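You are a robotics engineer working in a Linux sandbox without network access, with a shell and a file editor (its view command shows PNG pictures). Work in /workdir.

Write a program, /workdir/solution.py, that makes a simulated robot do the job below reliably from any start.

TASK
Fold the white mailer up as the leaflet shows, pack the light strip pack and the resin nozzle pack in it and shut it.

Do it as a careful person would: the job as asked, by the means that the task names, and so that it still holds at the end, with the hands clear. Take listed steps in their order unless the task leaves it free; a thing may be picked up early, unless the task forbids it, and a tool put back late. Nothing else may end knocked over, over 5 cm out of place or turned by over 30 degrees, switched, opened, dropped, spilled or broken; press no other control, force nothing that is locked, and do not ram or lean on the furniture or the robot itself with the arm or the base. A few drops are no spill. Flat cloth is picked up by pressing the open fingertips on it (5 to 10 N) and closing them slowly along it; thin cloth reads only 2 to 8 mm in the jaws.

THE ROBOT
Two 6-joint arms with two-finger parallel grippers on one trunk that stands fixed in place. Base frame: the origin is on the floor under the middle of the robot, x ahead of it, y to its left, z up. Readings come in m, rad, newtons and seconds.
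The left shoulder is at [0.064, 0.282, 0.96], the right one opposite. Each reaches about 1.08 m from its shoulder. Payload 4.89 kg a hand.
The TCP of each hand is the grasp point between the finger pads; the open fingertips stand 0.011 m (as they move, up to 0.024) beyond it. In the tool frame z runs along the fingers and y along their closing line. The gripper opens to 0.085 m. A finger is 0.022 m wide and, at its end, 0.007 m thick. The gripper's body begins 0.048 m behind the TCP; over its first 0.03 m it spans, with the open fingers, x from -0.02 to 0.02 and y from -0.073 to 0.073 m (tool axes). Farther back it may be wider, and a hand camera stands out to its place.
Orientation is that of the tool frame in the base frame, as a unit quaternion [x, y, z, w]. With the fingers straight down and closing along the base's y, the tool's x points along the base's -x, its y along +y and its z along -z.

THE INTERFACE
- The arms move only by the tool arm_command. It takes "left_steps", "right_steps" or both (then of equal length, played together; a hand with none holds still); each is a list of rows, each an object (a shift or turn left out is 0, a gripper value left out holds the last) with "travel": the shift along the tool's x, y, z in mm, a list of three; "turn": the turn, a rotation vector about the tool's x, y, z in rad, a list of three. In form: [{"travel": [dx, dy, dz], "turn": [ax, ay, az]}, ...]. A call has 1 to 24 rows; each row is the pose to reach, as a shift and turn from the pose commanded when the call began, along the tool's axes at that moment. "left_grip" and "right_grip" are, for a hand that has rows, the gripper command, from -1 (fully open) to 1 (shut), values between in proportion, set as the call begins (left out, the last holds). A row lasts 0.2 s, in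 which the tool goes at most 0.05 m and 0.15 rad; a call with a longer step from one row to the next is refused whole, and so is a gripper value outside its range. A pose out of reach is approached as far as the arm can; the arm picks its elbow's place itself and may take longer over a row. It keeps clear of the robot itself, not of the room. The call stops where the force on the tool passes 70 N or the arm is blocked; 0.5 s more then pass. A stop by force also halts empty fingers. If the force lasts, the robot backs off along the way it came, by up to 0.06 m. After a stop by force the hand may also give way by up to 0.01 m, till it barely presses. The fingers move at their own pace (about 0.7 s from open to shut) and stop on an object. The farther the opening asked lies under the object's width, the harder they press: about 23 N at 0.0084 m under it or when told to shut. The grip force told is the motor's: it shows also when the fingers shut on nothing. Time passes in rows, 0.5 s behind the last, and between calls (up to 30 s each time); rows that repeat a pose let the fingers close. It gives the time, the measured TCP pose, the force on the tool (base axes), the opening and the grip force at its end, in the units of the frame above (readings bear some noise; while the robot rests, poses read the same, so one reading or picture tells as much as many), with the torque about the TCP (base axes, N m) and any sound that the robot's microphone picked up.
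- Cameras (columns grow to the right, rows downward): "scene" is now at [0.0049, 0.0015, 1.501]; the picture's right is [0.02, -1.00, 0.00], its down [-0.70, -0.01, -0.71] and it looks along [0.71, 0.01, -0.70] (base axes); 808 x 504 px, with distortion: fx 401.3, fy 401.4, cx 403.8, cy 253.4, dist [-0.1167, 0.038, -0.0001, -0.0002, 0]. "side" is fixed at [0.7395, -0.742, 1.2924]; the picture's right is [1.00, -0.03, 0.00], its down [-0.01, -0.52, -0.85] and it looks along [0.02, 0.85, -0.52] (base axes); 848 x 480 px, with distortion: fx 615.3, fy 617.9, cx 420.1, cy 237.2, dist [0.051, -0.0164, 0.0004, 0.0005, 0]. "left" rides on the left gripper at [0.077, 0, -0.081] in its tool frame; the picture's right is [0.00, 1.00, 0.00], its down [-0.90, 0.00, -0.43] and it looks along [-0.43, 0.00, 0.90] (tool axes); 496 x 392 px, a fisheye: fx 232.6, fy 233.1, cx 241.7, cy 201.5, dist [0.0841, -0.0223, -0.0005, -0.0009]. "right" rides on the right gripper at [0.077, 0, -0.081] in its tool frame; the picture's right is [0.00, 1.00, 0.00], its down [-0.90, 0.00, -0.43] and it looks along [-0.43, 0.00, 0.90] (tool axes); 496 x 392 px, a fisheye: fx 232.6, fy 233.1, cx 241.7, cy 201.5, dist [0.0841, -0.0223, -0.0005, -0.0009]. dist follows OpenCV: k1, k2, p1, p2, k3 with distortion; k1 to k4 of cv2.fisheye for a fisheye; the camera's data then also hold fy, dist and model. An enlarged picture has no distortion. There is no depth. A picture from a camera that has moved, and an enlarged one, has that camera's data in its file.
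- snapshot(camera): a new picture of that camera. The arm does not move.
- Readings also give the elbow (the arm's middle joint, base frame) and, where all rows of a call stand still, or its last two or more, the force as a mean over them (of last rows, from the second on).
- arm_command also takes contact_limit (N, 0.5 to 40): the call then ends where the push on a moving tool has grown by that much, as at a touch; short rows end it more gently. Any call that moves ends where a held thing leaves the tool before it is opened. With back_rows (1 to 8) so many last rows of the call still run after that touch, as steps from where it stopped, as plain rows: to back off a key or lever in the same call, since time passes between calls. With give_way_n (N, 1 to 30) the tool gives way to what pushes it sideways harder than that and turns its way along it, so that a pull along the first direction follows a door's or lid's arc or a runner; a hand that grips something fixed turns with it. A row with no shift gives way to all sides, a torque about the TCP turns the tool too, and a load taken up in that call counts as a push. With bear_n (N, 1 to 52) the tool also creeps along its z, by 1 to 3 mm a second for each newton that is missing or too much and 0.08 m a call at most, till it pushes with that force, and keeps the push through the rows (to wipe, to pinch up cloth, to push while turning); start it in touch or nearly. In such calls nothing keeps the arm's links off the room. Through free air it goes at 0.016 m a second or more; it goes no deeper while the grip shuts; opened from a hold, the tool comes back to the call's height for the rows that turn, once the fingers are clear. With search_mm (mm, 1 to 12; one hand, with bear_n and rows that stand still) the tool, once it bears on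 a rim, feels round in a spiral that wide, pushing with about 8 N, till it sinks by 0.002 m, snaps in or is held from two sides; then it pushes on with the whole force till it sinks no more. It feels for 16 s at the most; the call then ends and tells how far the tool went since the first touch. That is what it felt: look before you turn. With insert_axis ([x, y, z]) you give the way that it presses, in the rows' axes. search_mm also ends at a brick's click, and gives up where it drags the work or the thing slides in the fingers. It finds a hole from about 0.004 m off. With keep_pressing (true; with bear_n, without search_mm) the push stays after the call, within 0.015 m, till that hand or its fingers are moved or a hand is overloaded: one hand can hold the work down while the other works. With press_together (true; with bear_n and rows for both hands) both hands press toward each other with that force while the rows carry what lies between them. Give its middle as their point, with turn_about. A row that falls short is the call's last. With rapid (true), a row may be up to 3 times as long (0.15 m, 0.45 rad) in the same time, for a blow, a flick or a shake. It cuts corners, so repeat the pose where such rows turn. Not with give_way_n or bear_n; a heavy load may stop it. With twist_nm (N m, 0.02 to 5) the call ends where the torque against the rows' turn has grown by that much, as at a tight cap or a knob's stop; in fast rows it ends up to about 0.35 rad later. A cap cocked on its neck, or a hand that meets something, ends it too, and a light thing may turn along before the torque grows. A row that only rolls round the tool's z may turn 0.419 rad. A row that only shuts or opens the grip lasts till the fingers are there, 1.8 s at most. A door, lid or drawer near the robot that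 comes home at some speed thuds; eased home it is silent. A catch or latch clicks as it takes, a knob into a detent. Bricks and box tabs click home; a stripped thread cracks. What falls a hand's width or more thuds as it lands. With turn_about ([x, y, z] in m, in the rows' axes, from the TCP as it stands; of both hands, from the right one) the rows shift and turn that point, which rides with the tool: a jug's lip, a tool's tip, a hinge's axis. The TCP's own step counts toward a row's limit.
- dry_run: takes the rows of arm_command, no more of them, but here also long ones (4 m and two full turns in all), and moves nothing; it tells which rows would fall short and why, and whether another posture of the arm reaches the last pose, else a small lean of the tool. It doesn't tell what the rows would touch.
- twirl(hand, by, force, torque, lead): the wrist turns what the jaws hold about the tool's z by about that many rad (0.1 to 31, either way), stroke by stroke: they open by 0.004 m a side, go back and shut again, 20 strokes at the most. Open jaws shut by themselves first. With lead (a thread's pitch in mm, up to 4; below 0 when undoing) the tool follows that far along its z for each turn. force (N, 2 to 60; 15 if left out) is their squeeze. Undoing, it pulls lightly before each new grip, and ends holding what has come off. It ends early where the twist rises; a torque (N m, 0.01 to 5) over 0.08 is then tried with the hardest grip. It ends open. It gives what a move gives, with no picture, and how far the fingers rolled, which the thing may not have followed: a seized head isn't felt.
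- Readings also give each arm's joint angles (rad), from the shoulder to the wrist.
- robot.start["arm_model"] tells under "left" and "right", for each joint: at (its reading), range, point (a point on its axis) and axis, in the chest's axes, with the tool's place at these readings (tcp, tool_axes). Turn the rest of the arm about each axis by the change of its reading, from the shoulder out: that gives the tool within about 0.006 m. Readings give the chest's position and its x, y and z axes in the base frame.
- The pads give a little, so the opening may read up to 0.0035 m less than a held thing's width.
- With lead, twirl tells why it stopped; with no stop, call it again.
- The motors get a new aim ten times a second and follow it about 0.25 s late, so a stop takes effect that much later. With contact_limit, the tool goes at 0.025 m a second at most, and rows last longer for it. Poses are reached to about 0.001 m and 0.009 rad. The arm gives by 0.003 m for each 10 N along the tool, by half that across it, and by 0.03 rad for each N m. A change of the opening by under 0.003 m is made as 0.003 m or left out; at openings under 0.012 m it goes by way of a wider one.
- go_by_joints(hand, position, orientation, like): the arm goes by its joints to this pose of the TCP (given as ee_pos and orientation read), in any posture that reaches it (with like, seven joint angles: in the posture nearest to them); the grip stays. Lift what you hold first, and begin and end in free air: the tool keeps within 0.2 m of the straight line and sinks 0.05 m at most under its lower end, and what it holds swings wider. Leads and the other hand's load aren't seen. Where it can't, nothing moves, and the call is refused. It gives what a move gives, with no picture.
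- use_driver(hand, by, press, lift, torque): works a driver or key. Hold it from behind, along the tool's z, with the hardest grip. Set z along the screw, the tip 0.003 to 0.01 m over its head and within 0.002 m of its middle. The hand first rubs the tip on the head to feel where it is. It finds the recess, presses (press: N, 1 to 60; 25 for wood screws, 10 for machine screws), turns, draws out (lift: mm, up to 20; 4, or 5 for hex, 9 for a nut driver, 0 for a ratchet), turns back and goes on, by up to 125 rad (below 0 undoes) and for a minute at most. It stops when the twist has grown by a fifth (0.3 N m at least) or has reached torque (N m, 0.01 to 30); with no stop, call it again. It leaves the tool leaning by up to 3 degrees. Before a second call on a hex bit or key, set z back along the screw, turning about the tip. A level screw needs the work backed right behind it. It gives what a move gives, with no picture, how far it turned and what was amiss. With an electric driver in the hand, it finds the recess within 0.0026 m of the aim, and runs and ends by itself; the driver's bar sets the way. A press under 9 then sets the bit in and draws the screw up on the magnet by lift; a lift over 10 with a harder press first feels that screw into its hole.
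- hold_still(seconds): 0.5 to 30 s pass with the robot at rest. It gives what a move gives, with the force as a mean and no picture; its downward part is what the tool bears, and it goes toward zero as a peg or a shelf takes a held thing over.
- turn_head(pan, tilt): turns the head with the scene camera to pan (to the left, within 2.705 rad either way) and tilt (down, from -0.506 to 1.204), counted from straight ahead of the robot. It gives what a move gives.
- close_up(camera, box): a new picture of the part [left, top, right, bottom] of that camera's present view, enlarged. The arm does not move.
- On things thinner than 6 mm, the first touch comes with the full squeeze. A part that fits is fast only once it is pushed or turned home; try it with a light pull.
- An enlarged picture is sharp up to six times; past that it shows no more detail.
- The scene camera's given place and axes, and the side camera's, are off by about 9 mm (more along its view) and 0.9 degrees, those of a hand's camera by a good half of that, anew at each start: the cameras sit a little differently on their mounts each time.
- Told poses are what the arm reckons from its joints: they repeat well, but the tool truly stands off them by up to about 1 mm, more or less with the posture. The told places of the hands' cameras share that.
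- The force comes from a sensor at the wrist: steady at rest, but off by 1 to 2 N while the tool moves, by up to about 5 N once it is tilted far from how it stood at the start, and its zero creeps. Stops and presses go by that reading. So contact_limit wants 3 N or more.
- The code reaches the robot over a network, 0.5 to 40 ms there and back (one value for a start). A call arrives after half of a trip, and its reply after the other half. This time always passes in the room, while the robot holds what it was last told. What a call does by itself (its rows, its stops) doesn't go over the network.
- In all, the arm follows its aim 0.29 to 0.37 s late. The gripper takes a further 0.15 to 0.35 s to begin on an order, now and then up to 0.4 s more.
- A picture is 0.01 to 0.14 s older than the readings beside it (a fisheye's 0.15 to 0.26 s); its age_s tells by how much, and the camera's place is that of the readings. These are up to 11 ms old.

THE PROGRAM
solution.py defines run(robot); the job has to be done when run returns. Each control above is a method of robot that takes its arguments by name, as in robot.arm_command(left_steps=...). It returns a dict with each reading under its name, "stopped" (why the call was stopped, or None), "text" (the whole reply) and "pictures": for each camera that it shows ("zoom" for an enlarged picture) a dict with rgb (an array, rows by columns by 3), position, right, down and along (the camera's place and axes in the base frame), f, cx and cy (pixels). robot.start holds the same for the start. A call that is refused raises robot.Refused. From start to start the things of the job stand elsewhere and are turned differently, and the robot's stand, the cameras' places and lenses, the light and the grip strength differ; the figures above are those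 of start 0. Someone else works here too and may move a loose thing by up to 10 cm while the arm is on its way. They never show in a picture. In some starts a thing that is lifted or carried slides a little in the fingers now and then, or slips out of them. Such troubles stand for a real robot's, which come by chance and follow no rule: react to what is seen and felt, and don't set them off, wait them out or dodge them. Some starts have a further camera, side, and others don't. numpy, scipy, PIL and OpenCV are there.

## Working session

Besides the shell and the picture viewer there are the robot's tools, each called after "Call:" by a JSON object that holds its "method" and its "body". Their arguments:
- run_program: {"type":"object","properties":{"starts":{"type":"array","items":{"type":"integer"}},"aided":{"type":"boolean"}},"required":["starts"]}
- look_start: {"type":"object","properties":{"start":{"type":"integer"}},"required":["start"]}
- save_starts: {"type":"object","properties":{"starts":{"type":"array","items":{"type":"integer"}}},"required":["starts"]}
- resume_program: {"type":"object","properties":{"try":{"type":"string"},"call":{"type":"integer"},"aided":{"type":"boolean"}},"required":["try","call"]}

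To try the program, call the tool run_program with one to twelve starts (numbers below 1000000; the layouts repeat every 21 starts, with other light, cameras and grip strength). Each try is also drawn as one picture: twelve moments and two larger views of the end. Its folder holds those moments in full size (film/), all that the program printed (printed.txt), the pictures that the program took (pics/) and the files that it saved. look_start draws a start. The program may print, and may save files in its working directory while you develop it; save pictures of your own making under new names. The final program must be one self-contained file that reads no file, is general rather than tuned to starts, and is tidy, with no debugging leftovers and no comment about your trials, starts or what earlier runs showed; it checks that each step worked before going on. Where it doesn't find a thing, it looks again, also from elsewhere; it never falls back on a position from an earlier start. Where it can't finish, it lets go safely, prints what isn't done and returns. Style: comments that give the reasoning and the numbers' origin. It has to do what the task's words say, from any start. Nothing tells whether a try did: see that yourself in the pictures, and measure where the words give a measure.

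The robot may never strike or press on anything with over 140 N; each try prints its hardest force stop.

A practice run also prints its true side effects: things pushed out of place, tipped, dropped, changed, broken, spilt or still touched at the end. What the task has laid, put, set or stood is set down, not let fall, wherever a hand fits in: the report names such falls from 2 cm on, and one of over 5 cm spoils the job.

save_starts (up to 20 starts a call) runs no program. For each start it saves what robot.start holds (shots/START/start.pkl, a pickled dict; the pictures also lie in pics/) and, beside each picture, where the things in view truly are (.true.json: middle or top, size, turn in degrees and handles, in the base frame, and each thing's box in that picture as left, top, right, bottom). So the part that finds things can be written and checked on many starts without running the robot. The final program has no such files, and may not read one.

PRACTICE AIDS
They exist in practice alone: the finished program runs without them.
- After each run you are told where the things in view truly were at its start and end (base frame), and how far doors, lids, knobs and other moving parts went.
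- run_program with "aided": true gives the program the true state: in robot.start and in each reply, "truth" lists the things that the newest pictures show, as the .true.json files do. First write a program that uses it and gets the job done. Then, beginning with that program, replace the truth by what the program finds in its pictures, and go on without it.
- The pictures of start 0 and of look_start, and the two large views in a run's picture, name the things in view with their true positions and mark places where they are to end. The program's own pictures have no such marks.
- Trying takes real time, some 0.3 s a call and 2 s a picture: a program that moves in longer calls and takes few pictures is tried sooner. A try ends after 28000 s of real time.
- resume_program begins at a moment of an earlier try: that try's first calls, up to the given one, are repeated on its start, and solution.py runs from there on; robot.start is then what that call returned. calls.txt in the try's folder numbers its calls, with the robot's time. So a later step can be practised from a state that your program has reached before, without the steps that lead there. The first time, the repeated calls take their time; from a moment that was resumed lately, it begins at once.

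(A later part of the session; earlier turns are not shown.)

```bash
cd /workdir && cat src/d_job.py
```

```text
# ------------------------------------------------------------------------------------------------
# The job

# A crease springs back by about this many degrees from the farthest that it was bent.
SPRING_BACK = 60


class Job(Bench):
    def fold(self, crease, bend, top, least, limit):
        """Bends a crease to `top` degrees, and farther if it then rests at under `least`."""
        for _ in range(3):
            if self.folds[crease] >= least:
                return
            self.expect({crease: max(top - SPRING_BACK, top * 0.45)})
            bend(top)
            self.look()
            top = min(top + least + 4 - self.folds[crease], limit)
        if self.folds[crease] < least - 5:
            raise Trouble(f"the {crease} does not stay folded")

    def to_edge(self):
        """With the base's middle 22 mm inside the table's edge, fingers get under the front wall and both flaps."""
        # The left flap reaches out 213 mm and has to stay off the mat. Once it is folded, the mailer moves
        # farther left: the right wrist then works low and wide, and needs that room beside the bench.
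        self.bring_to(self.table.front + 22, self.table.left - (238 if self.folds["left wall"] < 80 else 185))

    def reach_under(self, side, u, edge):
        """Brings the shut fingers under card that overhangs the table up to v = edge."""
        axes = attitude(out=30, back=-35)
        self.travel(side, touching(np.array([u, edge - 20, -24]), Z, axes), 0)
        self.go(side, touching(np.array([u, edge + 12, -24]), Z, axes), step=15)

    def hold_flap(self, side):
        self.hold(side, 182, 12, attitude(out=5, spin=90), 50, 28)
        self.look()

    # ---- leaflet, step 1

    def lay_out(self):
        self.park(*HAND)
        if self.table is None:
            self.find_blank()
            self.calibrate()
            self.table = Table(self.eyes.shot("scene"), self.box)
        self.to_edge()
        self.calibrate()

    # ---- step 2

    def end_walls(self):
        self.to_edge()
        if self.folds["front"] < 80:
            if self.folds["back"] < 22 and self.folds["front"] < 20:
                self.crease_back()
            self.press_base()
            self.fold("front", self.front_wall, 146, 80, 153)
        self.hold(LEFT, 182, 12, attitude(out=5, spin=90), 50, 30)
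        self.let_go(RIGHT, (0, 0, 60), (100, 0, 100))
        self.look()
        self.fold("back", self.back_wall, 145, 80, 151)
        self.let_go(LEFT, (30, 0, 100))

    def crease_back(self):
        self.hold(LEFT, 40, 90, attitude(out=10, spin=90), 24, 20)
        self.look()

        def under(angle):
            c, s = cos_sin(angle)
            return touching(np.array([35, 54 - 152 * c, 1.4 + 152 * s]), s * V + c * Z,
                            attitude(out=30, back=-35))

        self.reach_under(RIGHT, 35, -113)
        self.expect({"back": 31})
        self.go(RIGHT, *[under(a) for a in np.linspace(0, 75, 12)], step=12, still=5)
        self.log('base up', RIGHT)  #dev
        self.go(RIGHT, *[under(a) for a in np.linspace(75, 20, 6)], step=20)
        self.go(RIGHT, self.here(RIGHT, (0, -45, 0)))
        self.let_go(LEFT, (80, 0, 140))

    def press_base(self):
        arc = [tips_at((32, 54 - 42 * c + 11, 3 + 42 * s), attitude(), 60) for c, s in map(cos_sin, (60, 45, 30, 12))]
        self.travel(RIGHT, (arc[0][0] + 40 * Z, attitude()), 60, height=220)
        self.go(RIGHT, *arc, step=6)
        self.press(RIGHT, 28)
        self.look("back")

    def overbend(self, side, push, end, top):
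        """Bends a wall on from 130 degrees until the fingertip, as measured, holds it at `top`."""
        asked = 130
        for _ in range(5):
            point, axes = self.box.local_pose(self.hands.pose(side), side)
            corners = point + axes @ [0, 0, tip_depth(0)] + fingertip(0) @ axes.T
            outward, up = end * corners[:, 1] - 54, corners[:, 2] - 1.4
            reached = np.degrees(np.arctan2(up, outward) + 1.4 / np.hypot(up, outward)).max()
            if reached > top - 0.7 or np.linalg.norm(self.hands.force(side)) > 30:
                break
            way = np.linspace(asked, asked + (top - reached) * 1.2, 4)
            self.go(side, *map(push, way[1:]), step=3, still=3)
            asked = way[-1]
        self.log('over %.1f %.1f' % (asked, reached), side)  #dev
        self.hands.wait(12)
        self.go(side, *map(push, np.linspace(asked, 70, 14)), step=15)

    def front_wall(self, top):
        def push(angle):
            c, s = cos_sin(angle)
            return touching(np.array([35, -54 - 45 * c, 1.4 + 45 * s]), s * V + c * Z,
                            attitude(out=30, back=np.interp(angle, (30, 130), (-35, -15))))

        self.reach_under(LEFT, 35, -113)
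        self.go(LEFT, *map(push, np.linspace(0, 130, 14)), step=8, still=2)
        self.overbend(LEFT, push, -1, top)
        self.go(LEFT, self.here(LEFT, (20, -30, 30)), self.here(LEFT, (150, -30, 100)))

    def back_wall(self, top):
        def push(angle, u=50):
            c, s = cos_sin(angle)
            radius = np.interp(angle, (45, 85, 130), (180, 145, 70))
            return touching(np.array([u, 54 + radius * c, 1.4 + radius * s]), -s * V + c * Z,
                            attitude(out=np.interp(angle, (110, 145), (58, 35)),
                                     back=np.interp(angle, (30, 70, 100), (-10, 22, 10))))

        self.travel(RIGHT, push(16, 120), 0)
        self.go(RIGHT, push(16), step=20)
        self.go(RIGHT, *map(push, np.linspace(16, 130, 20)), step=12, still=2)
        self.overbend(RIGHT, push, 1, top)
        self.go(RIGHT, self.here(RIGHT, (130, 0, 20)))

    # ---- step 3

    def ears(self, side):
        self.hold_flap(-side)
        for end, name in ((1, "back"), (-1, "front")):
            self.fold(f"{HAND[side]} {name} ear", lambda top: self.ear(side, end, top), 150, 65, 165)
        self.let_go(-side, (30, 0, 100))

    def ear(self, side, end, top):
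        def push(angle):
            c, s = cos_sin(angle)
            radius = np.interp(angle, (70, 110), (42, 36))
            if end < 0:
                axes = attitude(out=np.interp(angle, (0, 90, 140), (15, 25, 20)),
                                back=np.interp(angle, (0, 90, 140), (-15, -5, 5)))
            else:
                axes = attitude(out=np.interp(angle, (40, 90, 140), (45, 32, 20)),
                                back=np.interp(angle, (0, 40, 90, 140), (12, 8, -7, -17)))
            point, axes = touching(np.array([84.8 + radius * c, end * (54 - radius * s), 10]),
                                   -s * U - end * c * V, axes)
            lowest = (point + axes @ [0, 0, tip_depth(0)] + fingertip(0) @ axes.T)[:, 2].min()
            return point + Z * (6 - lowest), axes

        start = push(-48)
        self.travel(side, (start[0] + [50, 0, 30], start[1]), 0, height=130)
        self.go(side, start, step=20)
        self.go(side, *map(push, np.linspace(-48, 90, 10)), step=6)
        self.go(side, *map(push, np.linspace(90, top, 6)), step=5, still=3)
        self.hands.wait(5)
        self.go(side, *map(push, np.linspace(top, 60, 8)), step=8)
        self.go(side, self.here(side, (60, 0, 50)))

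    # ---- steps 4 and 5

    def side_wall(self, side):
        wall, top, inner = (f"{HAND[side]} {name}" for name in ("wall", "top", "inner"))
        first = self.folds[f"{HAND[-side]} wall"] < 45
        self.to_edge()
        self.hold(-side, 46, -3, attitude(out=11, spin=90), 24, 24)
        self.look()
        self.fold(wall, lambda angle: self.raise_side(side, angle), 93, 33, 100)
        if first:
            self.let_go(-side)
            self.hold_ears(-side)
            if self.folds["lid"] > -5:
                self.lid_back(side)
            self.look()
        self.roll_side(side)
        self.expect({wall: 90, top: 90, inner: 90, f"{HAND[side]} front ear": 90, f"{HAND[side]} back ear": 90})
        self.latch(side)
        self.unclamp(side)
        if first:
            self.unclamp(-side)
        else:
            self.let_go(-side, (0, 0, 60), (130, 0, 120))
        self.look()
        if self.folds[wall] < 82 or self.folds[top] + self.folds[inner] < 165:
            raise Trouble(f"the {inner} wall has not locked")

    def raise_side(self, side, top):
        def push(angle):
            c, s = cos_sin(angle)
            return touching(np.array([88.2 + 90 * c, np.interp(angle, (20, 60), (-38, -25)), 1.4 + 90 * s]),
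                            -s * U + c * Z, attitude(out=30, back=-35))

        self.reach_under(side, 178, -50)
        self.go(side, *map(push, np.linspace(0, 50, 6)), step=10)
        self.go(side, *map(push, np.linspace(50, top, 6)), step=6, still=10)
        self.log('side up', side)  #dev
        self.go(side, *map(push, np.linspace(top, 33, 6)), step=15)
        self.go(side, self.here(side, (40, -50, 0)))

    def hold_ears(self, side):
        """Pinches the tips of both ears and presses them on the base: that squares both walls."""
        axes = attitude(back=-33)
        self.travel(side, tips_at((89, 8, 22), axes, 36), 36, height=130)
        self.go(side, tips_at((86, 8, 22), axes), opening=0, step=2, still=5)
        if self.hands.opening(side) < 1.5:
            raise Trouble("the ears are not in the jaws")
        self.go(side, self.here(side, (0, 0, -18)), step=2, contact_limit=15)
        self.bear(side, 32, still=12, keep_pressing=True)
        self.expect({name: 90 for name in ("front", "back", f"{HAND[side]} front ear", f"{HAND[side]} back ear")})
        self.log('ears down', side)  #dev

    def unclamp(self, side):
        self.open_jaws(side, 36)
        point = self.here(side)[0]
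        self.go(side, self.here(side, (0, 0, 25)), (np.r_[point[:2], 130], attitude(back=-15)), step=15)
        self.go(side, self.here(side, (110, 0, 20)))

    def lid_back(self, side):
        def push(angle):
            c, s = cos_sin(angle)
            return touching(np.array([50, 54 + 85 * c, 60.6 + 85 * s]), s * V - c * Z, attitude(out=25, back=-25))

        self.travel(side, push(108), 0, height=170)
        self.go(side, *map(push, np.linspace(108, 65, 6)), step=10, still=10)
        self.log('lid back', side)  #dev
        self.go(side, push(85), push(108), (push(108)[0] + [120, -30, 20], push(108)[1]))
        self.expect({"lid": -10})

    def roll_side(self, side):
        def push(angle):
            """`angle` counts on from the outer wall's 90 degrees through both top creases."""
            outer, roll = min(angle, 90), max(angle - 90, 0)
            place = np.array([88.2, 10, 1.4])
            for length, slope in ((58.9, outer), (7, outer + roll / 2),
                                  (np.interp(roll, (0, 90, 120, 135), (36, 30, 35, 44)), outer + roll)):
                c, s = cos_sin(slope)
                place = place + length * np.array([c, 0, s])
            out = np.interp(angle, (40, 90, 135, 180, 210, 225), (58, 50, 40, 25, 15, 8))
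            return touching(place, -s * U + c * Z, attitude(out=out, back=-38), 40)

        first = min(35, self.folds[f"{HAND[side]} wall"] - 9)
        start = push(first)
        self.travel(side, (start[0] + [30, 0, 15], start[1]), 40, height=170)
        self.go(side, start, step=20)
        self.go(side, *map(push, np.r_[np.linspace(first, 90, 5), np.linspace(90, 225, 13)]), step=7, still=2)
        self.log('rolled', side)  #dev

    def latch(self, side):
        axes = attitude(back=-38)
        self.go(side, tips_at((69.6, 18, 20), axes, 40), step=4, still=2)
        self.go(side, tips_at((79, 18, 19), axes, 22), opening=22, step=3, still=2)
        self.go(side, tips_at((84.7, 18, 25), axes, 12), opening=12, step=3, still=4)
        self.go(side, self.here(side, (0, 0, -18)), step=2, contact_limit=6)
        self.log('touch', side)  #dev
        self.hands.clicks = 0
        for width in (9.3, 8.5, 10, 9, 8, 9.5):
            self.go(side, opening=width, still=6)
            self.bear(side, 25, still=10)
            self.log('w %.1f g%.1f clicks %d' % (width, self.hands.read(side, 'grip_force'), self.hands.clicks), side)  #dev
            if self.hands.clicks >= 2:
                break
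            self.bear(side, 5, opening=13, still=8)

    # ---- the packs

    def inboard(self):
        """The whole box stands on the table, and far enough from the trunk for the hands to lean over it."""
        self.bring_to(max(690, self.table.front + 58), max(self.table.left - 238, -20))

    def packed(self, name):
        """Whether the head sees the pack's colour through the box's mouth."""
        mouth = self.box.point([(-76, -50, 61), (76, -50, 61), (76, 50, 61), (-76, 50, 61)])
        camera = self.eyes.zoom(mouth)
        inside = np.zeros(camera.picture["rgb"].shape[:2], "u1")
        cv2.fillConvexPoly(inside, camera.project(mouth).astype("i4"), 1)
        share = (coloured(camera, name, self.eyes.greys["scene"]) & inside).sum() / inside.sum()
        print('share', name, round(share, 3))  #dev
        return share > 0.04

    def pack_in(self, name):
        self.inboard()
        if self.packed(name):
            return
        second = any(self.packed(other) for other in PACKS if other != name)
        if second:
            self.nudge()
        self.pick(name, self.find_pack(name))
        axes, u = attitude(back=-15), -20 if second else 19
        point, held = self.here(RIGHT)
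        # Low over the table, round the lid's wing, and up only beside the wall.
        clear = max(point[0], 235)
        self.carry((np.array([clear, *point[1:]]), held), tips_at((clear, -8, 34), axes, 48),
                   tips_at((175, -8, 34), axes, 48))
        self.pack_under_hand(name, self.box.origin[2] + 25)  #dev
        self.look()
        self.carry(tips_at((175, -8, 84), axes, 48), tips_at((u, -8, 84), axes, 48))
        self.carry(tips_at((u, 3, 84), axes, 48), tips_at((u, 5, 42), axes, 48), step=12)
        self.set_down()
        self.pack_under_hand(name, self.box.origin[2] + CARD)  #dev
        self.go(RIGHT, tips_at((235, -8, 110), axes))
        self.look()
        if not self.packed(name):
            raise Trouble(f"the {name} is not in the box")

    def nudge(self):
        """The open hand fits only into the middle of the box, so the first pack is pushed aside."""
        axes = attitude(back=-15)
        self.travel(RIGHT, tips_at((-24, 5, 32), axes), 0, height=120)
        if not self.go(RIGHT, tips_at((-24, 5, 9), axes), step=4, contact_limit=5):
            self.go(RIGHT, tips_at((10, 5, 9), axes), step=4, still=2, contact_limit=8)
        self.go(RIGHT, self.here(RIGHT, (-4, 0, 3)), self.here(RIGHT, (-4, 0, 80)), step=15)
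        self.go(RIGHT, tips_at((235, -8, 110), axes))

    # ---- steps 6 and 7

    def on_lid(self, pose, angle):
        """A pose written for the upright lid, carried along as the lid closes by `angle`."""
        hinge, swing = np.array([0, 54, 60.6]), turn(U, angle)
        return hinge + swing @ (pose[0] - hinge), swing @ pose[1]

    def hold_tuck(self, side):
        axes = attitude(back=-5, spin=90)
        grip = tips_at((20, 54, 183), axes)
        lid = self.folds["back"] + self.folds["lid"] - 90
        astride = self.on_lid(grip, lid)[0], axes
        self.travel(side, (astride[0] + [0, 6, 45], axes), 70, height=astride[0][2] + 45)
        self.go(side, astride, step=15)
        self.go(side, opening=0, still=5)
        if self.hands.opening(side) < 1.5:
            raise Trouble("the tuck flap is not in the jaws")
        self.go(side, *[(self.on_lid(grip, a)[0], axes) for a in np.linspace(lid, 0, 4)], step=8)
        self.bear(side, 12, still=6, keep_pressing=True)
        self.expect({"lid": -2, "tuck": 4})
        self.look()

    def wings(self, side):
        self.inboard()
        self.hold_tuck(-side)
        self.fold(f"{HAND[side]} wing", lambda top: self.wing(side, top), 152, 80, 165)
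        self.open_jaws(-side, 50)
        self.go(-side, self.here(-side, (0, 0, 60)), self.here(-side, (170, -60, 70)))
        self.expect({"lid": -8, "tuck": 0})

    def wing(self, side, top):
        def push(angle):
            c, s = cos_sin(angle)
            axes = turn(Z, np.interp(angle, (0, 90, 150), (15, -15, -45))) @ attitude(out=65)
            return touching(np.array([77.1 + 36 * c, 54 - 36 * s, 118]), -s * U - c * V, axes)

        start = push(-40)
        self.travel(side, (start[0] + [60, 10, 20], start[1]), 0, height=170)
        self.go(side, start, step=20)
        self.go(side, *map(push, np.linspace(-40, 90, 10)), step=6)
        self.go(side, *map(push, np.linspace(90, top, 6)), step=5, still=3)
        self.log('wing over', side)  #dev
        self.hands.wait(10)
        self.go(side, *map(push, np.linspace(top, 65, 8)), step=8)
        self.go(side, self.here(side, (70, -10, 20)))

    def close(self):
        self.inboard()
        self.travel(LEFT, tips_at((91, -3, 74), attitude(out=32, spin=90), 70), 70, height=130)
        self.press(LEFT, 25)
        self.look()
        if self.folds["tuck"] < 30:
            self.hold_tuck(RIGHT)
            self.bend_tuck(RIGHT)
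        self.expect({"lid": 90, "tuck": 90})
        self.shut(RIGHT)
        self.go(RIGHT, self.here(RIGHT, (200, 0, 100)))
        self.let_go(LEFT, (120, 0, 80))
        self.hands.wait(10)
        self.look()
        if self.folds["lid"] < 86:
            raise Trouble("the lid is not shut")

    def bend_tuck(self, side, top=102):
        def pose(angle):
            hinge, swing = np.array([20, 54, 164.9]), turn(U, angle)
            return self.on_lid(tips_at(hinge + swing @ (18 * Z), swing @ attitude(back=-5, spin=90)), -20 * angle / top)

        self.hands.aim[side] = self.hands.pose(side)
        self.go(side, *map(pose, np.linspace(0, top, 12)), step=15)
        self.log('tuck bent', side)  #dev
        self.hands.wait(10)
        self.go(side, *map(pose, np.linspace(top, top - 55, 6)), step=15)
        self.open_jaws(side, 24)
        point, axes = self.here(side)
        self.go(side, (point - 50 * axes[:, 2], axes), step=15)
        self.expect({"lid": -11, "tuck": 49})
        self.log('tuck rests', side)  #dev

    def shut(self, side, opening=34, bend=114):
        def on_tuck(lid, tuck, axes, radius):
            c, s = cos_sin(lid + tuck)
            hinge = self.on_lid((np.array([0, 54, 164.9]), axes), lid)[0]
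            return touching(hinge + radius * np.array([0, -s, c]), np.array([0, -c, -s]), axes, opening)

        def astride(lid, tuck, lean):
            """One fingertip on the tuck and one on the lid."""
            axes = attitude(back=lean, spin=90)
            point = on_tuck(lid, tuck, axes, 30)[0]
            outside, along_tuck = turn(U, lid) @ V, turn(U, lid + tuck) @ Z
            rear = point + axes @ [0, -opening / 2, tip_depth(opening)]
            gap = (rear - [0, 54, 60.6]) @ outside - CARD / 2
            return point - along_tuck * gap / (along_tuck @ outside), axes

        def on_top(lid, lean):
            rear = self.on_lid((np.array([0, 54 + CARD / 2, 134]), np.eye(3)), lid)[0]
            return tips_at(rear, attitude(back=lean, spin=90), opening, -opening / 2)

        way = [on_tuck(lid, tuck, attitude(back=lean, spin=90), 34)
               for lid, tuck, lean in np.linspace((-8, 15, -8), (8, bend, 0), 10)]
        self.travel(side, way[0], opening, height=240)
        self.go(side, *way, step=6)
        self.log('tuck down', side)  #dev
        self.go(side, *[astride(lid, bend, min(0, 38 - lid)) for lid in np.linspace(8, 68, 13)], step=6, still=2)
        self.log('lid 68', side)  #dev
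        self.go(side, *[on_top(*pair) for pair in np.linspace((68, -30), (72, 0), 5)], step=5, still=2)
        self.go(side, *[on_top(*pair) for pair in np.linspace((72, 0), (86, 5), 4)], step=5, still=2)
        self.log('lid 86', side)  #dev
        self.go(side, on_top(93, 5), step=2, contact_limit=15, still=2)
        self.hands.wait(10)
        self.go(side, self.here(side, (0, 0, 25)), step=5)

    def steps(self):
        return [("lay the blank at the table's edge", self.lay_out),
                ("fold the front and back walls", self.end_walls),
                *[(f"fold the {HAND[side]} ears", partial(self.ears, side)) for side in HAND],
                *[(f"fold and lock the {HAND[side]} wall", partial(self.side_wall, side)) for side in (LEFT, RIGHT)],
                *[(f"pack the {name}", partial(self.pack_in, name)) for name in PACKS],
                *[(f"fold the lid's {HAND[side]} wing", partial(self.wings, side)) for side in HAND],
                ("shut the lid", self.close)]


def run(robot):
    job = Job(robot)
    steps = job.steps()
    steps = job.resumed(steps)  #dev
    troubles = 0
    while steps:
        name, step = steps[0]
        try:
            job.begins(name)  #dev
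            step()
            steps, troubles = steps[1:], 0
        except (Trouble, robot.Refused) as trouble:
            troubles += 1
            print(f"While trying to {name}: {trouble}.")
            job.troubled()  #dev
            job.withdraw()
            if troubles > 3:
                print("Not done:", "; ".join(name for name, _ in steps))
                return
    job.park(*HAND)
    print("The mailer is folded, packed and shut.")
```

```bash
cd /workdir && cat src/c_bench.py
```

```text
# ------------------------------------------------------------------------------------------------
# Looking, holding and shifting

SHOULDER = {RIGHT: np.array([60, -420, 0]), LEFT: np.array([60, 420, 0])}
SQUARE = Frame([0, 0, 0], -90)
# No point of the flat blank lies farther than 230 mm from this one.
BLANK_MIDDLE = np.array([0, 46, 0])


def from_shoulder(side, point):
    return (point - SHOULDER[side]) * [1, 1, 0]


class Bench:
    """What is known of the scene, and the plain moves. These are given in the mailer's frame,
    with u counting toward the side of the hand that moves."""

    def __init__(self, robot):
        self.hands = Hands(robot)
        self.eyes = Eyes(self.hands)
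        self.box = SQUARE
        self.folds = dict.fromkeys(list(PANELS)[1:], 0.0)
        self.unsure = set()
        self.table = None

    # ---- moving

    def go(self, side, *poses, opening=None, **options):
        way = [self.box.pose(pose, side) for pose in poses] or [self.hands.aim[side]]
        return self.hands.move({side: way}, None if opening is None else {side: opening}, **options)

    def here(self, side, shift=(0, 0, 0)):
        point, axes = self.box.local_pose(self.hands.aim[side], side)
        return point + shift, axes

    def over(self, side, place, height):
        """The pose with the fingertips this high over a place on the table (base frame), the hand facing ahead."""
        frame = Frame([*place[:2], self.box.origin[2]], -90)
        return self.box.local_pose(frame.pose(tips_at(height * Z, attitude(back=-15), 40), side), side)

    def bear(self, side, force, *poses, **options):
        down = self.hands.aim[side][1].T @ -Z
        self.go(side, *poses, bear_n=force, insert_axis=down.tolist(), **options)

    def travel(self, side, pose, opening, height=200):
        """Up, across and down again."""
        start = self.here(side)
        way = [(np.array([p[0], p[1], max(p[2], height)]), r) for p, r in (start, pose)]
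        if start[0][2] < height - 1:
            self.go(side, way[0])
        # The wrist cannot turn through its back: a wide turn goes by way of the camera facing the robot.
        if np.linalg.norm(rotvec(start[1].T @ pose[1])) > np.radians(120):
            way.insert(1, ((way[0][0] + way[1][0]) / 2, self.over(side, Z, 0)[1]))
        self.go(side, *way[1:], pose, opening=opening, still=1)

    def open_jaws(self, side, opening):
        """Opens a hand that was under load, and takes where it then stands as its aim."""
        self.go(side, opening=opening, still=4)
        self.hands.aim[side] = self.hands.pose(side)

    def park(self, *sides):
        """Beside the work and out of the scene camera's view, above all that stands on the table."""
        ways = {side: [SQUARE.pose((np.array([490, 540, 990]), attitude()), side)] for side in sides}
        self.hands.move({side: way for side, way in ways.items()
                         if np.linalg.norm(way[0][0] - self.hands.aim[side][0]) > 2})

    def press(self, side, force, depth=18):
        if not self.go(side, self.here(side, (0, 0, -depth)), step=3, contact_limit=6):
            raise Trouble("the holding hand found nothing to press on")
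        self.bear(side, force, still=8, keep_pressing=True)
        self.touched(self.hands.pose(side), self.hands.opening(side))  #dev

    def hold(self, side, u, v, axes, opening, force, height=150):
        """Presses the card on the table with both fingertips, and keeps pressing."""
        self.travel(side, tips_at((u, v, 75), axes, opening), opening, height)
        before = self.box
        self.look()
        if not self.box.near(before, 10, 5):
            raise Trouble("the mailer has been moved")
        self.go(side, tips_at((u, v, 12), axes, opening), step=20)
        self.press(side, force)

    def let_go(self, side, *shifts):
        self.go(side, self.here(side, (0, 0, 35)), step=10)
        self.hands.aim[side] = self.hands.pose(side)
        if shifts:
            self.go(side, *[self.here(side, shift) for shift in shifts])

    def withdraw(self):
        """From wherever they are, the hands put down what they hold, let go and back out along their fingers."""
        hands = self.hands
        hands.aim = {side: hands.pose(side) for side in HAND}
        if hands.carrying and hands.read(RIGHT, "grip_force") > 1:
            with suppress(Trouble):
                self.set_down()
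        hands.carrying = False
        # The hand that holds the card down goes last, or the other would push the mailer away.
        for side in sorted(HAND, key=lambda side: hands.force(side)[2]):
            with suppress(Trouble):
                self.open_jaws(side, min(hands.opening(side) + 16, 85))
                point, axes = self.here(side)
                if point[0] < 400:
                    point = point - 70 * axes[:, 2]
                    self.go(side, (point, axes), (np.r_[point[:2], max(point[2], 200)], axes), step=20)
        with suppress(Trouble):
            self.park(*HAND)

    # ---- looking

    def look(self, *creases):
        """Finds the mailer anew, and the angles of the creases named and of those bent since the last look."""
        creases = [crease for crease in self.folds if crease in creases or crease in self.unsure]
        box, results = self.box, []
        for reach, swing in ((0, 0), (150, 45), (200, 180)):
            if reach:
                yaws = self.box.yaw + np.arange(-swing, swing, 5)
                box = search_mailer(self.eyes.shot("scene"), self.box, self.folds, reach, yaws)
            camera = self.eyes.zoom(np.vstack(Mailer(box, self.folds).outlines()))
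            results.append(track(camera, box, self.folds, creases))
            if results[-1][0] < 0.8 and not self.flat():
                results.append(track(camera, box, self.folds, list(self.folds)))
            if results[-1][0] < 0.8 and 5 < self.folds["back"] < 50:
                # Half creased, the blank may have tipped over on its lid, with the base in the air.
                results.append(track(camera, box, {**self.folds, "base": self.folds["back"]}, creases))
            share, found, folds = max(results, key=lambda result: result[0])
            self.seen(camera, creases, found, folds, share)  #dev
            if share > 0.8:
                break
        # The blank fits two thirds of its edges even when taken end for end: a weak fit counts only as the best of all.
        if share < 0.6:
            raise Trouble("the mailer is not to be seen")
        self.box, self.folds, self.unsure = found, {crease: folds[crease] for crease in self.folds}, set()

    def expect(self, folds):
        """Notes where creases should come to rest. The next look measures them."""
        self.folds.update(folds)
        self.unsure.update(folds)

    def flat(self):
        return self.folds["front"] < 20 and self.folds["back"] < 8

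    def find_blank(self):
        """A first, rough place for the blank: on a table of the usual height, where the head looks or beside it."""
        pan, tilt = self.hands.reply["head pan, tilt"]
        for aside in (0, 0.4, -0.4):
            if aside:
                self.hands.robot.turn_head(pan=pan + aside, tilt=tilt)
            camera = self.eyes.shot("scene")
            centre = camera.drop_to(730, camera.position + camera.axes[:, 2])
            box = search_mailer(camera, Frame(centre, 0), {}, 350, range(0, 360, 5))
            share, self.box, _ = track(self.eyes.zoom(np.vstack(Mailer(box, {}).outlines())), box, {}, [])
            if share > 0.5:
                return
        raise Trouble("the flat mailer is not to be seen")

    def calibrate(self):
        """Fits the blank's place and both cameras' mounts to three views of the hand's camera and one of the head's.

        The hand's views lie far apart and are turned against each other, so that an error of
        its mount shows as a disagreement between them, not as a shift of the blank.
        """
        middle = self.box.point(BLANK_MIDDLE)
        over = Frame([min(middle[0], 800), min(middle[1], 30), middle[2]], -90)
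        first = self.eyes.zoom(np.vstack(Mailer(self.box, {}).outlines()))
        pictures = []
        for place, axes in (((130, -30, 170), attitude(out=20, back=-10, spin=80)),
                            ((-60, -30, 180), attitude(back=-10, spin=-80)), ((0, -90, 170), attitude(back=-15))):
            self.travel(RIGHT, self.box.local_pose(over.pose((np.array(place), axes), RIGHT), RIGHT), 85, 0)
            self.go(RIGHT, still=1)
            pictures.append(self.eyes.shot("right").picture)
        self.park(RIGHT)
        before = self.box
        self.look()
        if not self.box.near(before, 3, 1):
            raise Trouble("the mailer has been moved")
        rough = search_mailer(Camera(pictures[-1], self.eyes.errors["right"]), self.box, {}, 45,
                              self.box.yaw + np.arange(-4, 5, 2), cell=2)
        scene_error = self.eyes.errors["scene"] + np.r_[0, 0, 0, (rough.origin - self.box.origin) @ first.axes]

        def scenes(x):
            blank = Mailer(Frame(x[:3], x[3]), {})
            return [(Camera(picture, x[4:10]), blank) for picture in pictures] + [(Camera(first.picture, x[10:]), blank)]

        spread = [10, 10, 15, 3] + [0.5] * 3 + [4] * 3 + [0.9] * 3 + [12] * 3
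        x = fit(scenes, np.r_[rough.origin, rough.yaw, self.eyes.errors["right"], scene_error], spread,
                (14, 14, 8, 5, 3, 2, 2))
        self.calibrated(pictures, first, x, scenes)  #dev
        if any(found < 0.5 * expected for found, expected in (agreement(*pair) for pair in scenes(x))):
            raise Trouble("the cameras do not agree on the blank's place")
        self.box = Frame(x[:3], x[3])
        self.eyes.errors = {"right": x[4:10], "scene": x[10:]}
        if not self.eyes.greys:
            self.eyes.greys = {"right": table_grey(*scenes(x)[2]), "scene": table_grey(*scenes(x)[3])}

    # ---- shifting the mailer

    def grip_point(self):
        return BLANK_MIDDLE if self.flat() else -3 * V

    def ways_to(self, goal):
        """Three ways, as rows of x, y, z (of the grip point) and yaw: to where it can turn, the turn, and the rest.

        On the spot, the table holds the wide card against turning better than two fingertips turn it.
        Once the card slides, little of that friction is left: so it is turned while it goes in circles.
        """
        def line(a, b):
            return np.linspace(a, b, 2 + int(np.linalg.norm((b - a)[:2]) / 20))

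        swing = wrap(goal.yaw - self.box.yaw)
        start = np.r_[self.box.point(self.grip_point()), self.box.yaw]
        end = goal.point(self.grip_point())
        pivot = start.copy()
        if self.flat() and (abs(swing) > 10 or start[1] > end[1] + 30):
            # Here the blank is off the mat, the table carries it all round, and the leaflet's foot is out of its way.
            pivot[:2] = min(self.table.front + 185, self.table.back - 280, 830), end[1]
        circles = int(np.ceil((abs(swing) - 0.7) / 12))
        turning = [pivot]
        for t in np.linspace(0, 1, 12 * circles + 1)[1:]:
            c, s = cos_sin(135 + 360 * circles * t)
            turning.append(pivot + [14 + 20 * c, -14 + 20 * s, 0, swing * t])
        return line(start, pivot), np.array(turning), line(turning[-1], np.r_[end, turning[-1][3]])

    def frame_at(self, row):
        return Frame(row[:3] - turn(Z, row[3]) @ self.grip_point(), row[3])

    def drag(self, side, way):
        """Slides the mailer under two fingertips: rubber grips the card better than the card grips the table."""
        # The wrist has room for 84 degrees of the card's turn, half on each side of straight ahead.
        way = way[np.abs(way[:, 3] - way[0, 3]) <= 84]
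        # The pads creep: the card follows by 94 % of the way and two thirds of the turn. The arm gives by 2 mm.
        hand_way = way[0] + (way - way[0]) * [1.06, 1.06, 1, 1.5]
        hand_way[-1, :2] += 2 * unit(way[-1, :2] - way[-2, :2])
        axes = turn(Z, side * wrap(-90 - (hand_way[0, 3] + hand_way[-1, 3]) / 2)) @ attitude(back=-15)
        self.hold(side, 0, self.grip_point()[1], axes, 85 if self.flat() else 50, 14, height=110)
        pose = self.here(side)
        self.bear(side, 14, *[self.box.local_pose(self.frame_at(row).pose(pose, side), side) for row in hand_way],
                  step=13, still=3)
        self.box = self.frame_at(way[-1])
        self.let_go(side, (0, 0, 70))
        self.park(side)

    def duster_on_blank(self):
        """If the duster lies on the flat blank: a place beside the blank where it can be held."""
        middle = self.box.point(BLANK_MIDDLE)
        camera = self.eyes.zoom(middle + [(250, -50, 0), (-250, -50, 0), (250, 400, 0), (-250, 400, 0)])
        grid = plan_grid(middle - 400, middle + 400, middle[2] + 12, 5)
        pixels = camera.project(grid)
        cloth = sample(coloured(camera, "duster", self.eyes.greys["scene"]), pixels) * camera.shows(pixels)
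        gap = cKDTree(self.box.point(EDGE_POINT[EDGE_CUT])[:, :2]).query(grid[..., :2])[0]
        touch = grid[(cv2.erode(cloth, np.ones((3, 3), "u1")) > 0) & (gap < 4)]
        places = grid[(cv2.erode(cloth, np.ones((9, 9), "u1")) > 0) & (gap > 40)]
        if len(touch) and len(places):
            return places[np.linalg.norm(places - touch.mean(0), axis=1).argmin()]
        return None

    def bring_to(self, x, y):
        """Squares the mailer to the table, with its base's middle at this place."""
        goal = Frame([x, y, self.box.origin[2]], -90)
        for _ in range(12):
            self.look()
            off, swing = goal.local(self.box.origin), abs(wrap(self.box.yaw - goal.yaw))
            if abs(off[0]) < 10 and abs(off[1]) < 3 and swing < 1.2:
                return
            self.park(*HAND)
            ways = self.ways_to(goal)
            if self.clear_packs(list(map(self.frame_at, np.vstack(ways)))):
                continue
            duster = self.duster_on_blank() if len(ways[0]) > 2 else None
            if duster is not None:
                # The duster would come along: it is held in its place while the blank is drawn out.
                self.travel(LEFT, self.over(LEFT, duster, 45), 30)
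                self.press(LEFT, 20, depth=52)
                self.drag(RIGHT, ways[0])
                self.let_go(LEFT, (0, 0, 70))
                self.park(LEFT)
            else:
                # How far a wide turn came out has to be seen before the mailer goes near the edge.
                self.drag(LEFT if ways[0][0, 1] > 150 else RIGHT, np.vstack(ways[:2] if swing > 10 else ways))
        raise Trouble("the mailer does not follow the hand")

    # ---- handling the packs

    def find_pack(self, name):
        """The pack's frame, v along it. The head looks first, then the hand from above."""
        height = self.box.origin[2]
        for misfit, pack in find_packs(self.eyes.zoom(self.table.corners), name, self.eyes.greys["scene"], height):
            if misfit < 3 and self.table.carries(pack.origin):
                return pack
        for ahead in (100, 280):
            self.travel(RIGHT, self.over(RIGHT, (min(self.table.front + ahead, 900), self.table.right + 170), 180), 85)
            pack = self.pack_under_hand(name, height)
            if pack and self.table.carries(pack.origin):
                return pack
        raise Trouble(f"the {name} is not to be seen")

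    def pack_under_hand(self, name, height):
        self.go(RIGHT, still=1)
        camera = self.eyes.shot("right")
        found = find_packs(camera, name, self.eyes.greys["right"], height)
        self.pack_seen(camera, name, height, found)  #dev
        return found[0][1] if found and found[0][0] < 3 else None

    def over_pack(self, pack, z):
        """The pose with the fingertips z above the pack's underside.

        The hand leans 15 degrees along the pack, as it must in the box to clear the lid. An upright
        hand reaches 900 mm, and 4.7 mm more for each degree that it leans: far off it leans sideways, too.
        """
        outward = from_shoulder(RIGHT, pack.origin)
        across, along, _ = unit(outward) @ pack.axes
        lacking = np.linalg.norm(outward) - 875 - 4.7 * 15 * along
        out = -np.sign(across) * np.clip(lacking / 4.7 / max(abs(across), 0.3), 0, 10)
        return self.box.local_pose(pack.pose(tips_at((0, 3, z), attitude(out=out, back=-15), 48), RIGHT), RIGHT)

    def pick(self, name, pack):
        outward = from_shoulder(RIGHT, pack.origin)
        yaw = np.degrees(np.arctan2(outward[1], outward[0])) - 90
        for _ in range(3):
            aimed = Frame(pack.origin, yaw + wrap(pack.yaw - yaw, 180))
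            self.travel(RIGHT, self.over_pack(aimed, 65), 66, height=110)
            # The hand's own picture is the more exact, and shows whether the pack is still there.
            pack = self.pack_under_hand(name, aimed.origin[2])
            if pack is None:
                raise Trouble(f"the {name} is not where it was")
            pack = Frame(pack.origin, aimed.yaw + wrap(pack.yaw - aimed.yaw, 180))
            if pack.near(aimed, 12, 10):
                break
        else:
            raise Trouble(f"the {name} does not stay in its place")
        self.go(RIGHT, self.over_pack(pack, 28), step=15)
        if self.go(RIGHT, self.over_pack(pack, 9), step=4, contact_limit=7):
            raise Trouble(f"the fingers find no room beside the {name}")
        # 2 mm under the carton's width gives about 4 N: enough to carry it, too little to dent it.
        self.go(RIGHT, opening=46, still=6)
        self.log('grip %.1f %.1f' % (self.hands.opening(RIGHT), self.hands.read(RIGHT, 'grip_force')))  #dev
        if self.hands.read(RIGHT, "grip_force") < 1.5:
            raise Trouble(f"the {name} is not in the jaws")
        self.hands.carrying = True
        self.carry(self.here(RIGHT, (0, 0, 24)), step=8)

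    def carry(self, *poses, step=20):
        self.go(RIGHT, *poses, step=step)
        if self.hands.read(RIGHT, "grip_force") < 1:
            raise Trouble("the pack has slipped out of the jaws")

    def set_down(self):
        """Lowers the pack till it stands on something, and lets go. A touch high up has to be felt twice."""
        point, axes = self.here(RIGHT)
        lowest = np.r_[point[:2], 6 + tip_depth(48) * -axes[2, 2]], axes
        for _ in range(2):
            if not self.go(RIGHT, lowest, step=4, contact_limit=5) or self.here(RIGHT)[0][2] < lowest[0][2] + 8:
                break
        self.hands.carrying = False
        self.go(RIGHT, opening=54, still=4)
        self.go(RIGHT, (np.r_[point[:2], 110], axes), step=12)

    def clear_packs(self, way):
        """Moves a pack to the right that lies in the flat blank's way or under the working hands. True if it did."""
        if not self.flat():
            return False
        goal = way[-1]
        swept = cKDTree(np.vstack([frame.point(EDGE_POINT[EDGE_CUT]) for frame in way]))

        def room(pack):
            """The side flap ends at u = 213 mm, and a hand that leans outward needs 25 mm more."""
            rim = pack.point(np.vstack([PACK[::2], PACK[::2] * [1, 0, 0]]))
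            return min(swept.query(rim)[0].min() - 20, goal.local(rim)[:, 0].min() - 238)

        packs = {name: self.find_pack(name) for name in PACKS}
        in_way = [name for name in packs if room(packs[name]) < 0]
        if not in_way:
            return False
        name = max(in_way, key=lambda name: goal.local(packs[name].origin)[0])
        pack, (other,) = packs.pop(name), packs.values()
        spots = [Frame(goal.point((u, v, 0)), -90) for u in range(280, 380, 10) for v in range(50, 300, 10)]
        spots = [spot for spot in spots if spot.origin[1] > self.table.right + 45 and room(spot) > 12
                 and not spot.near(other, 115, 360) and np.linalg.norm(from_shoulder(RIGHT, spot.origin)) < 900]
        if not spots:
            raise Trouble(f"there is no free place for the {name}")
        spot = min(spots, key=lambda spot: np.linalg.norm(spot.origin - pack.origin))
        self.pick(name, pack)
        self.carry(self.over_pack(spot, 33))
        self.set_down()
        self.park(RIGHT)
        return True
```

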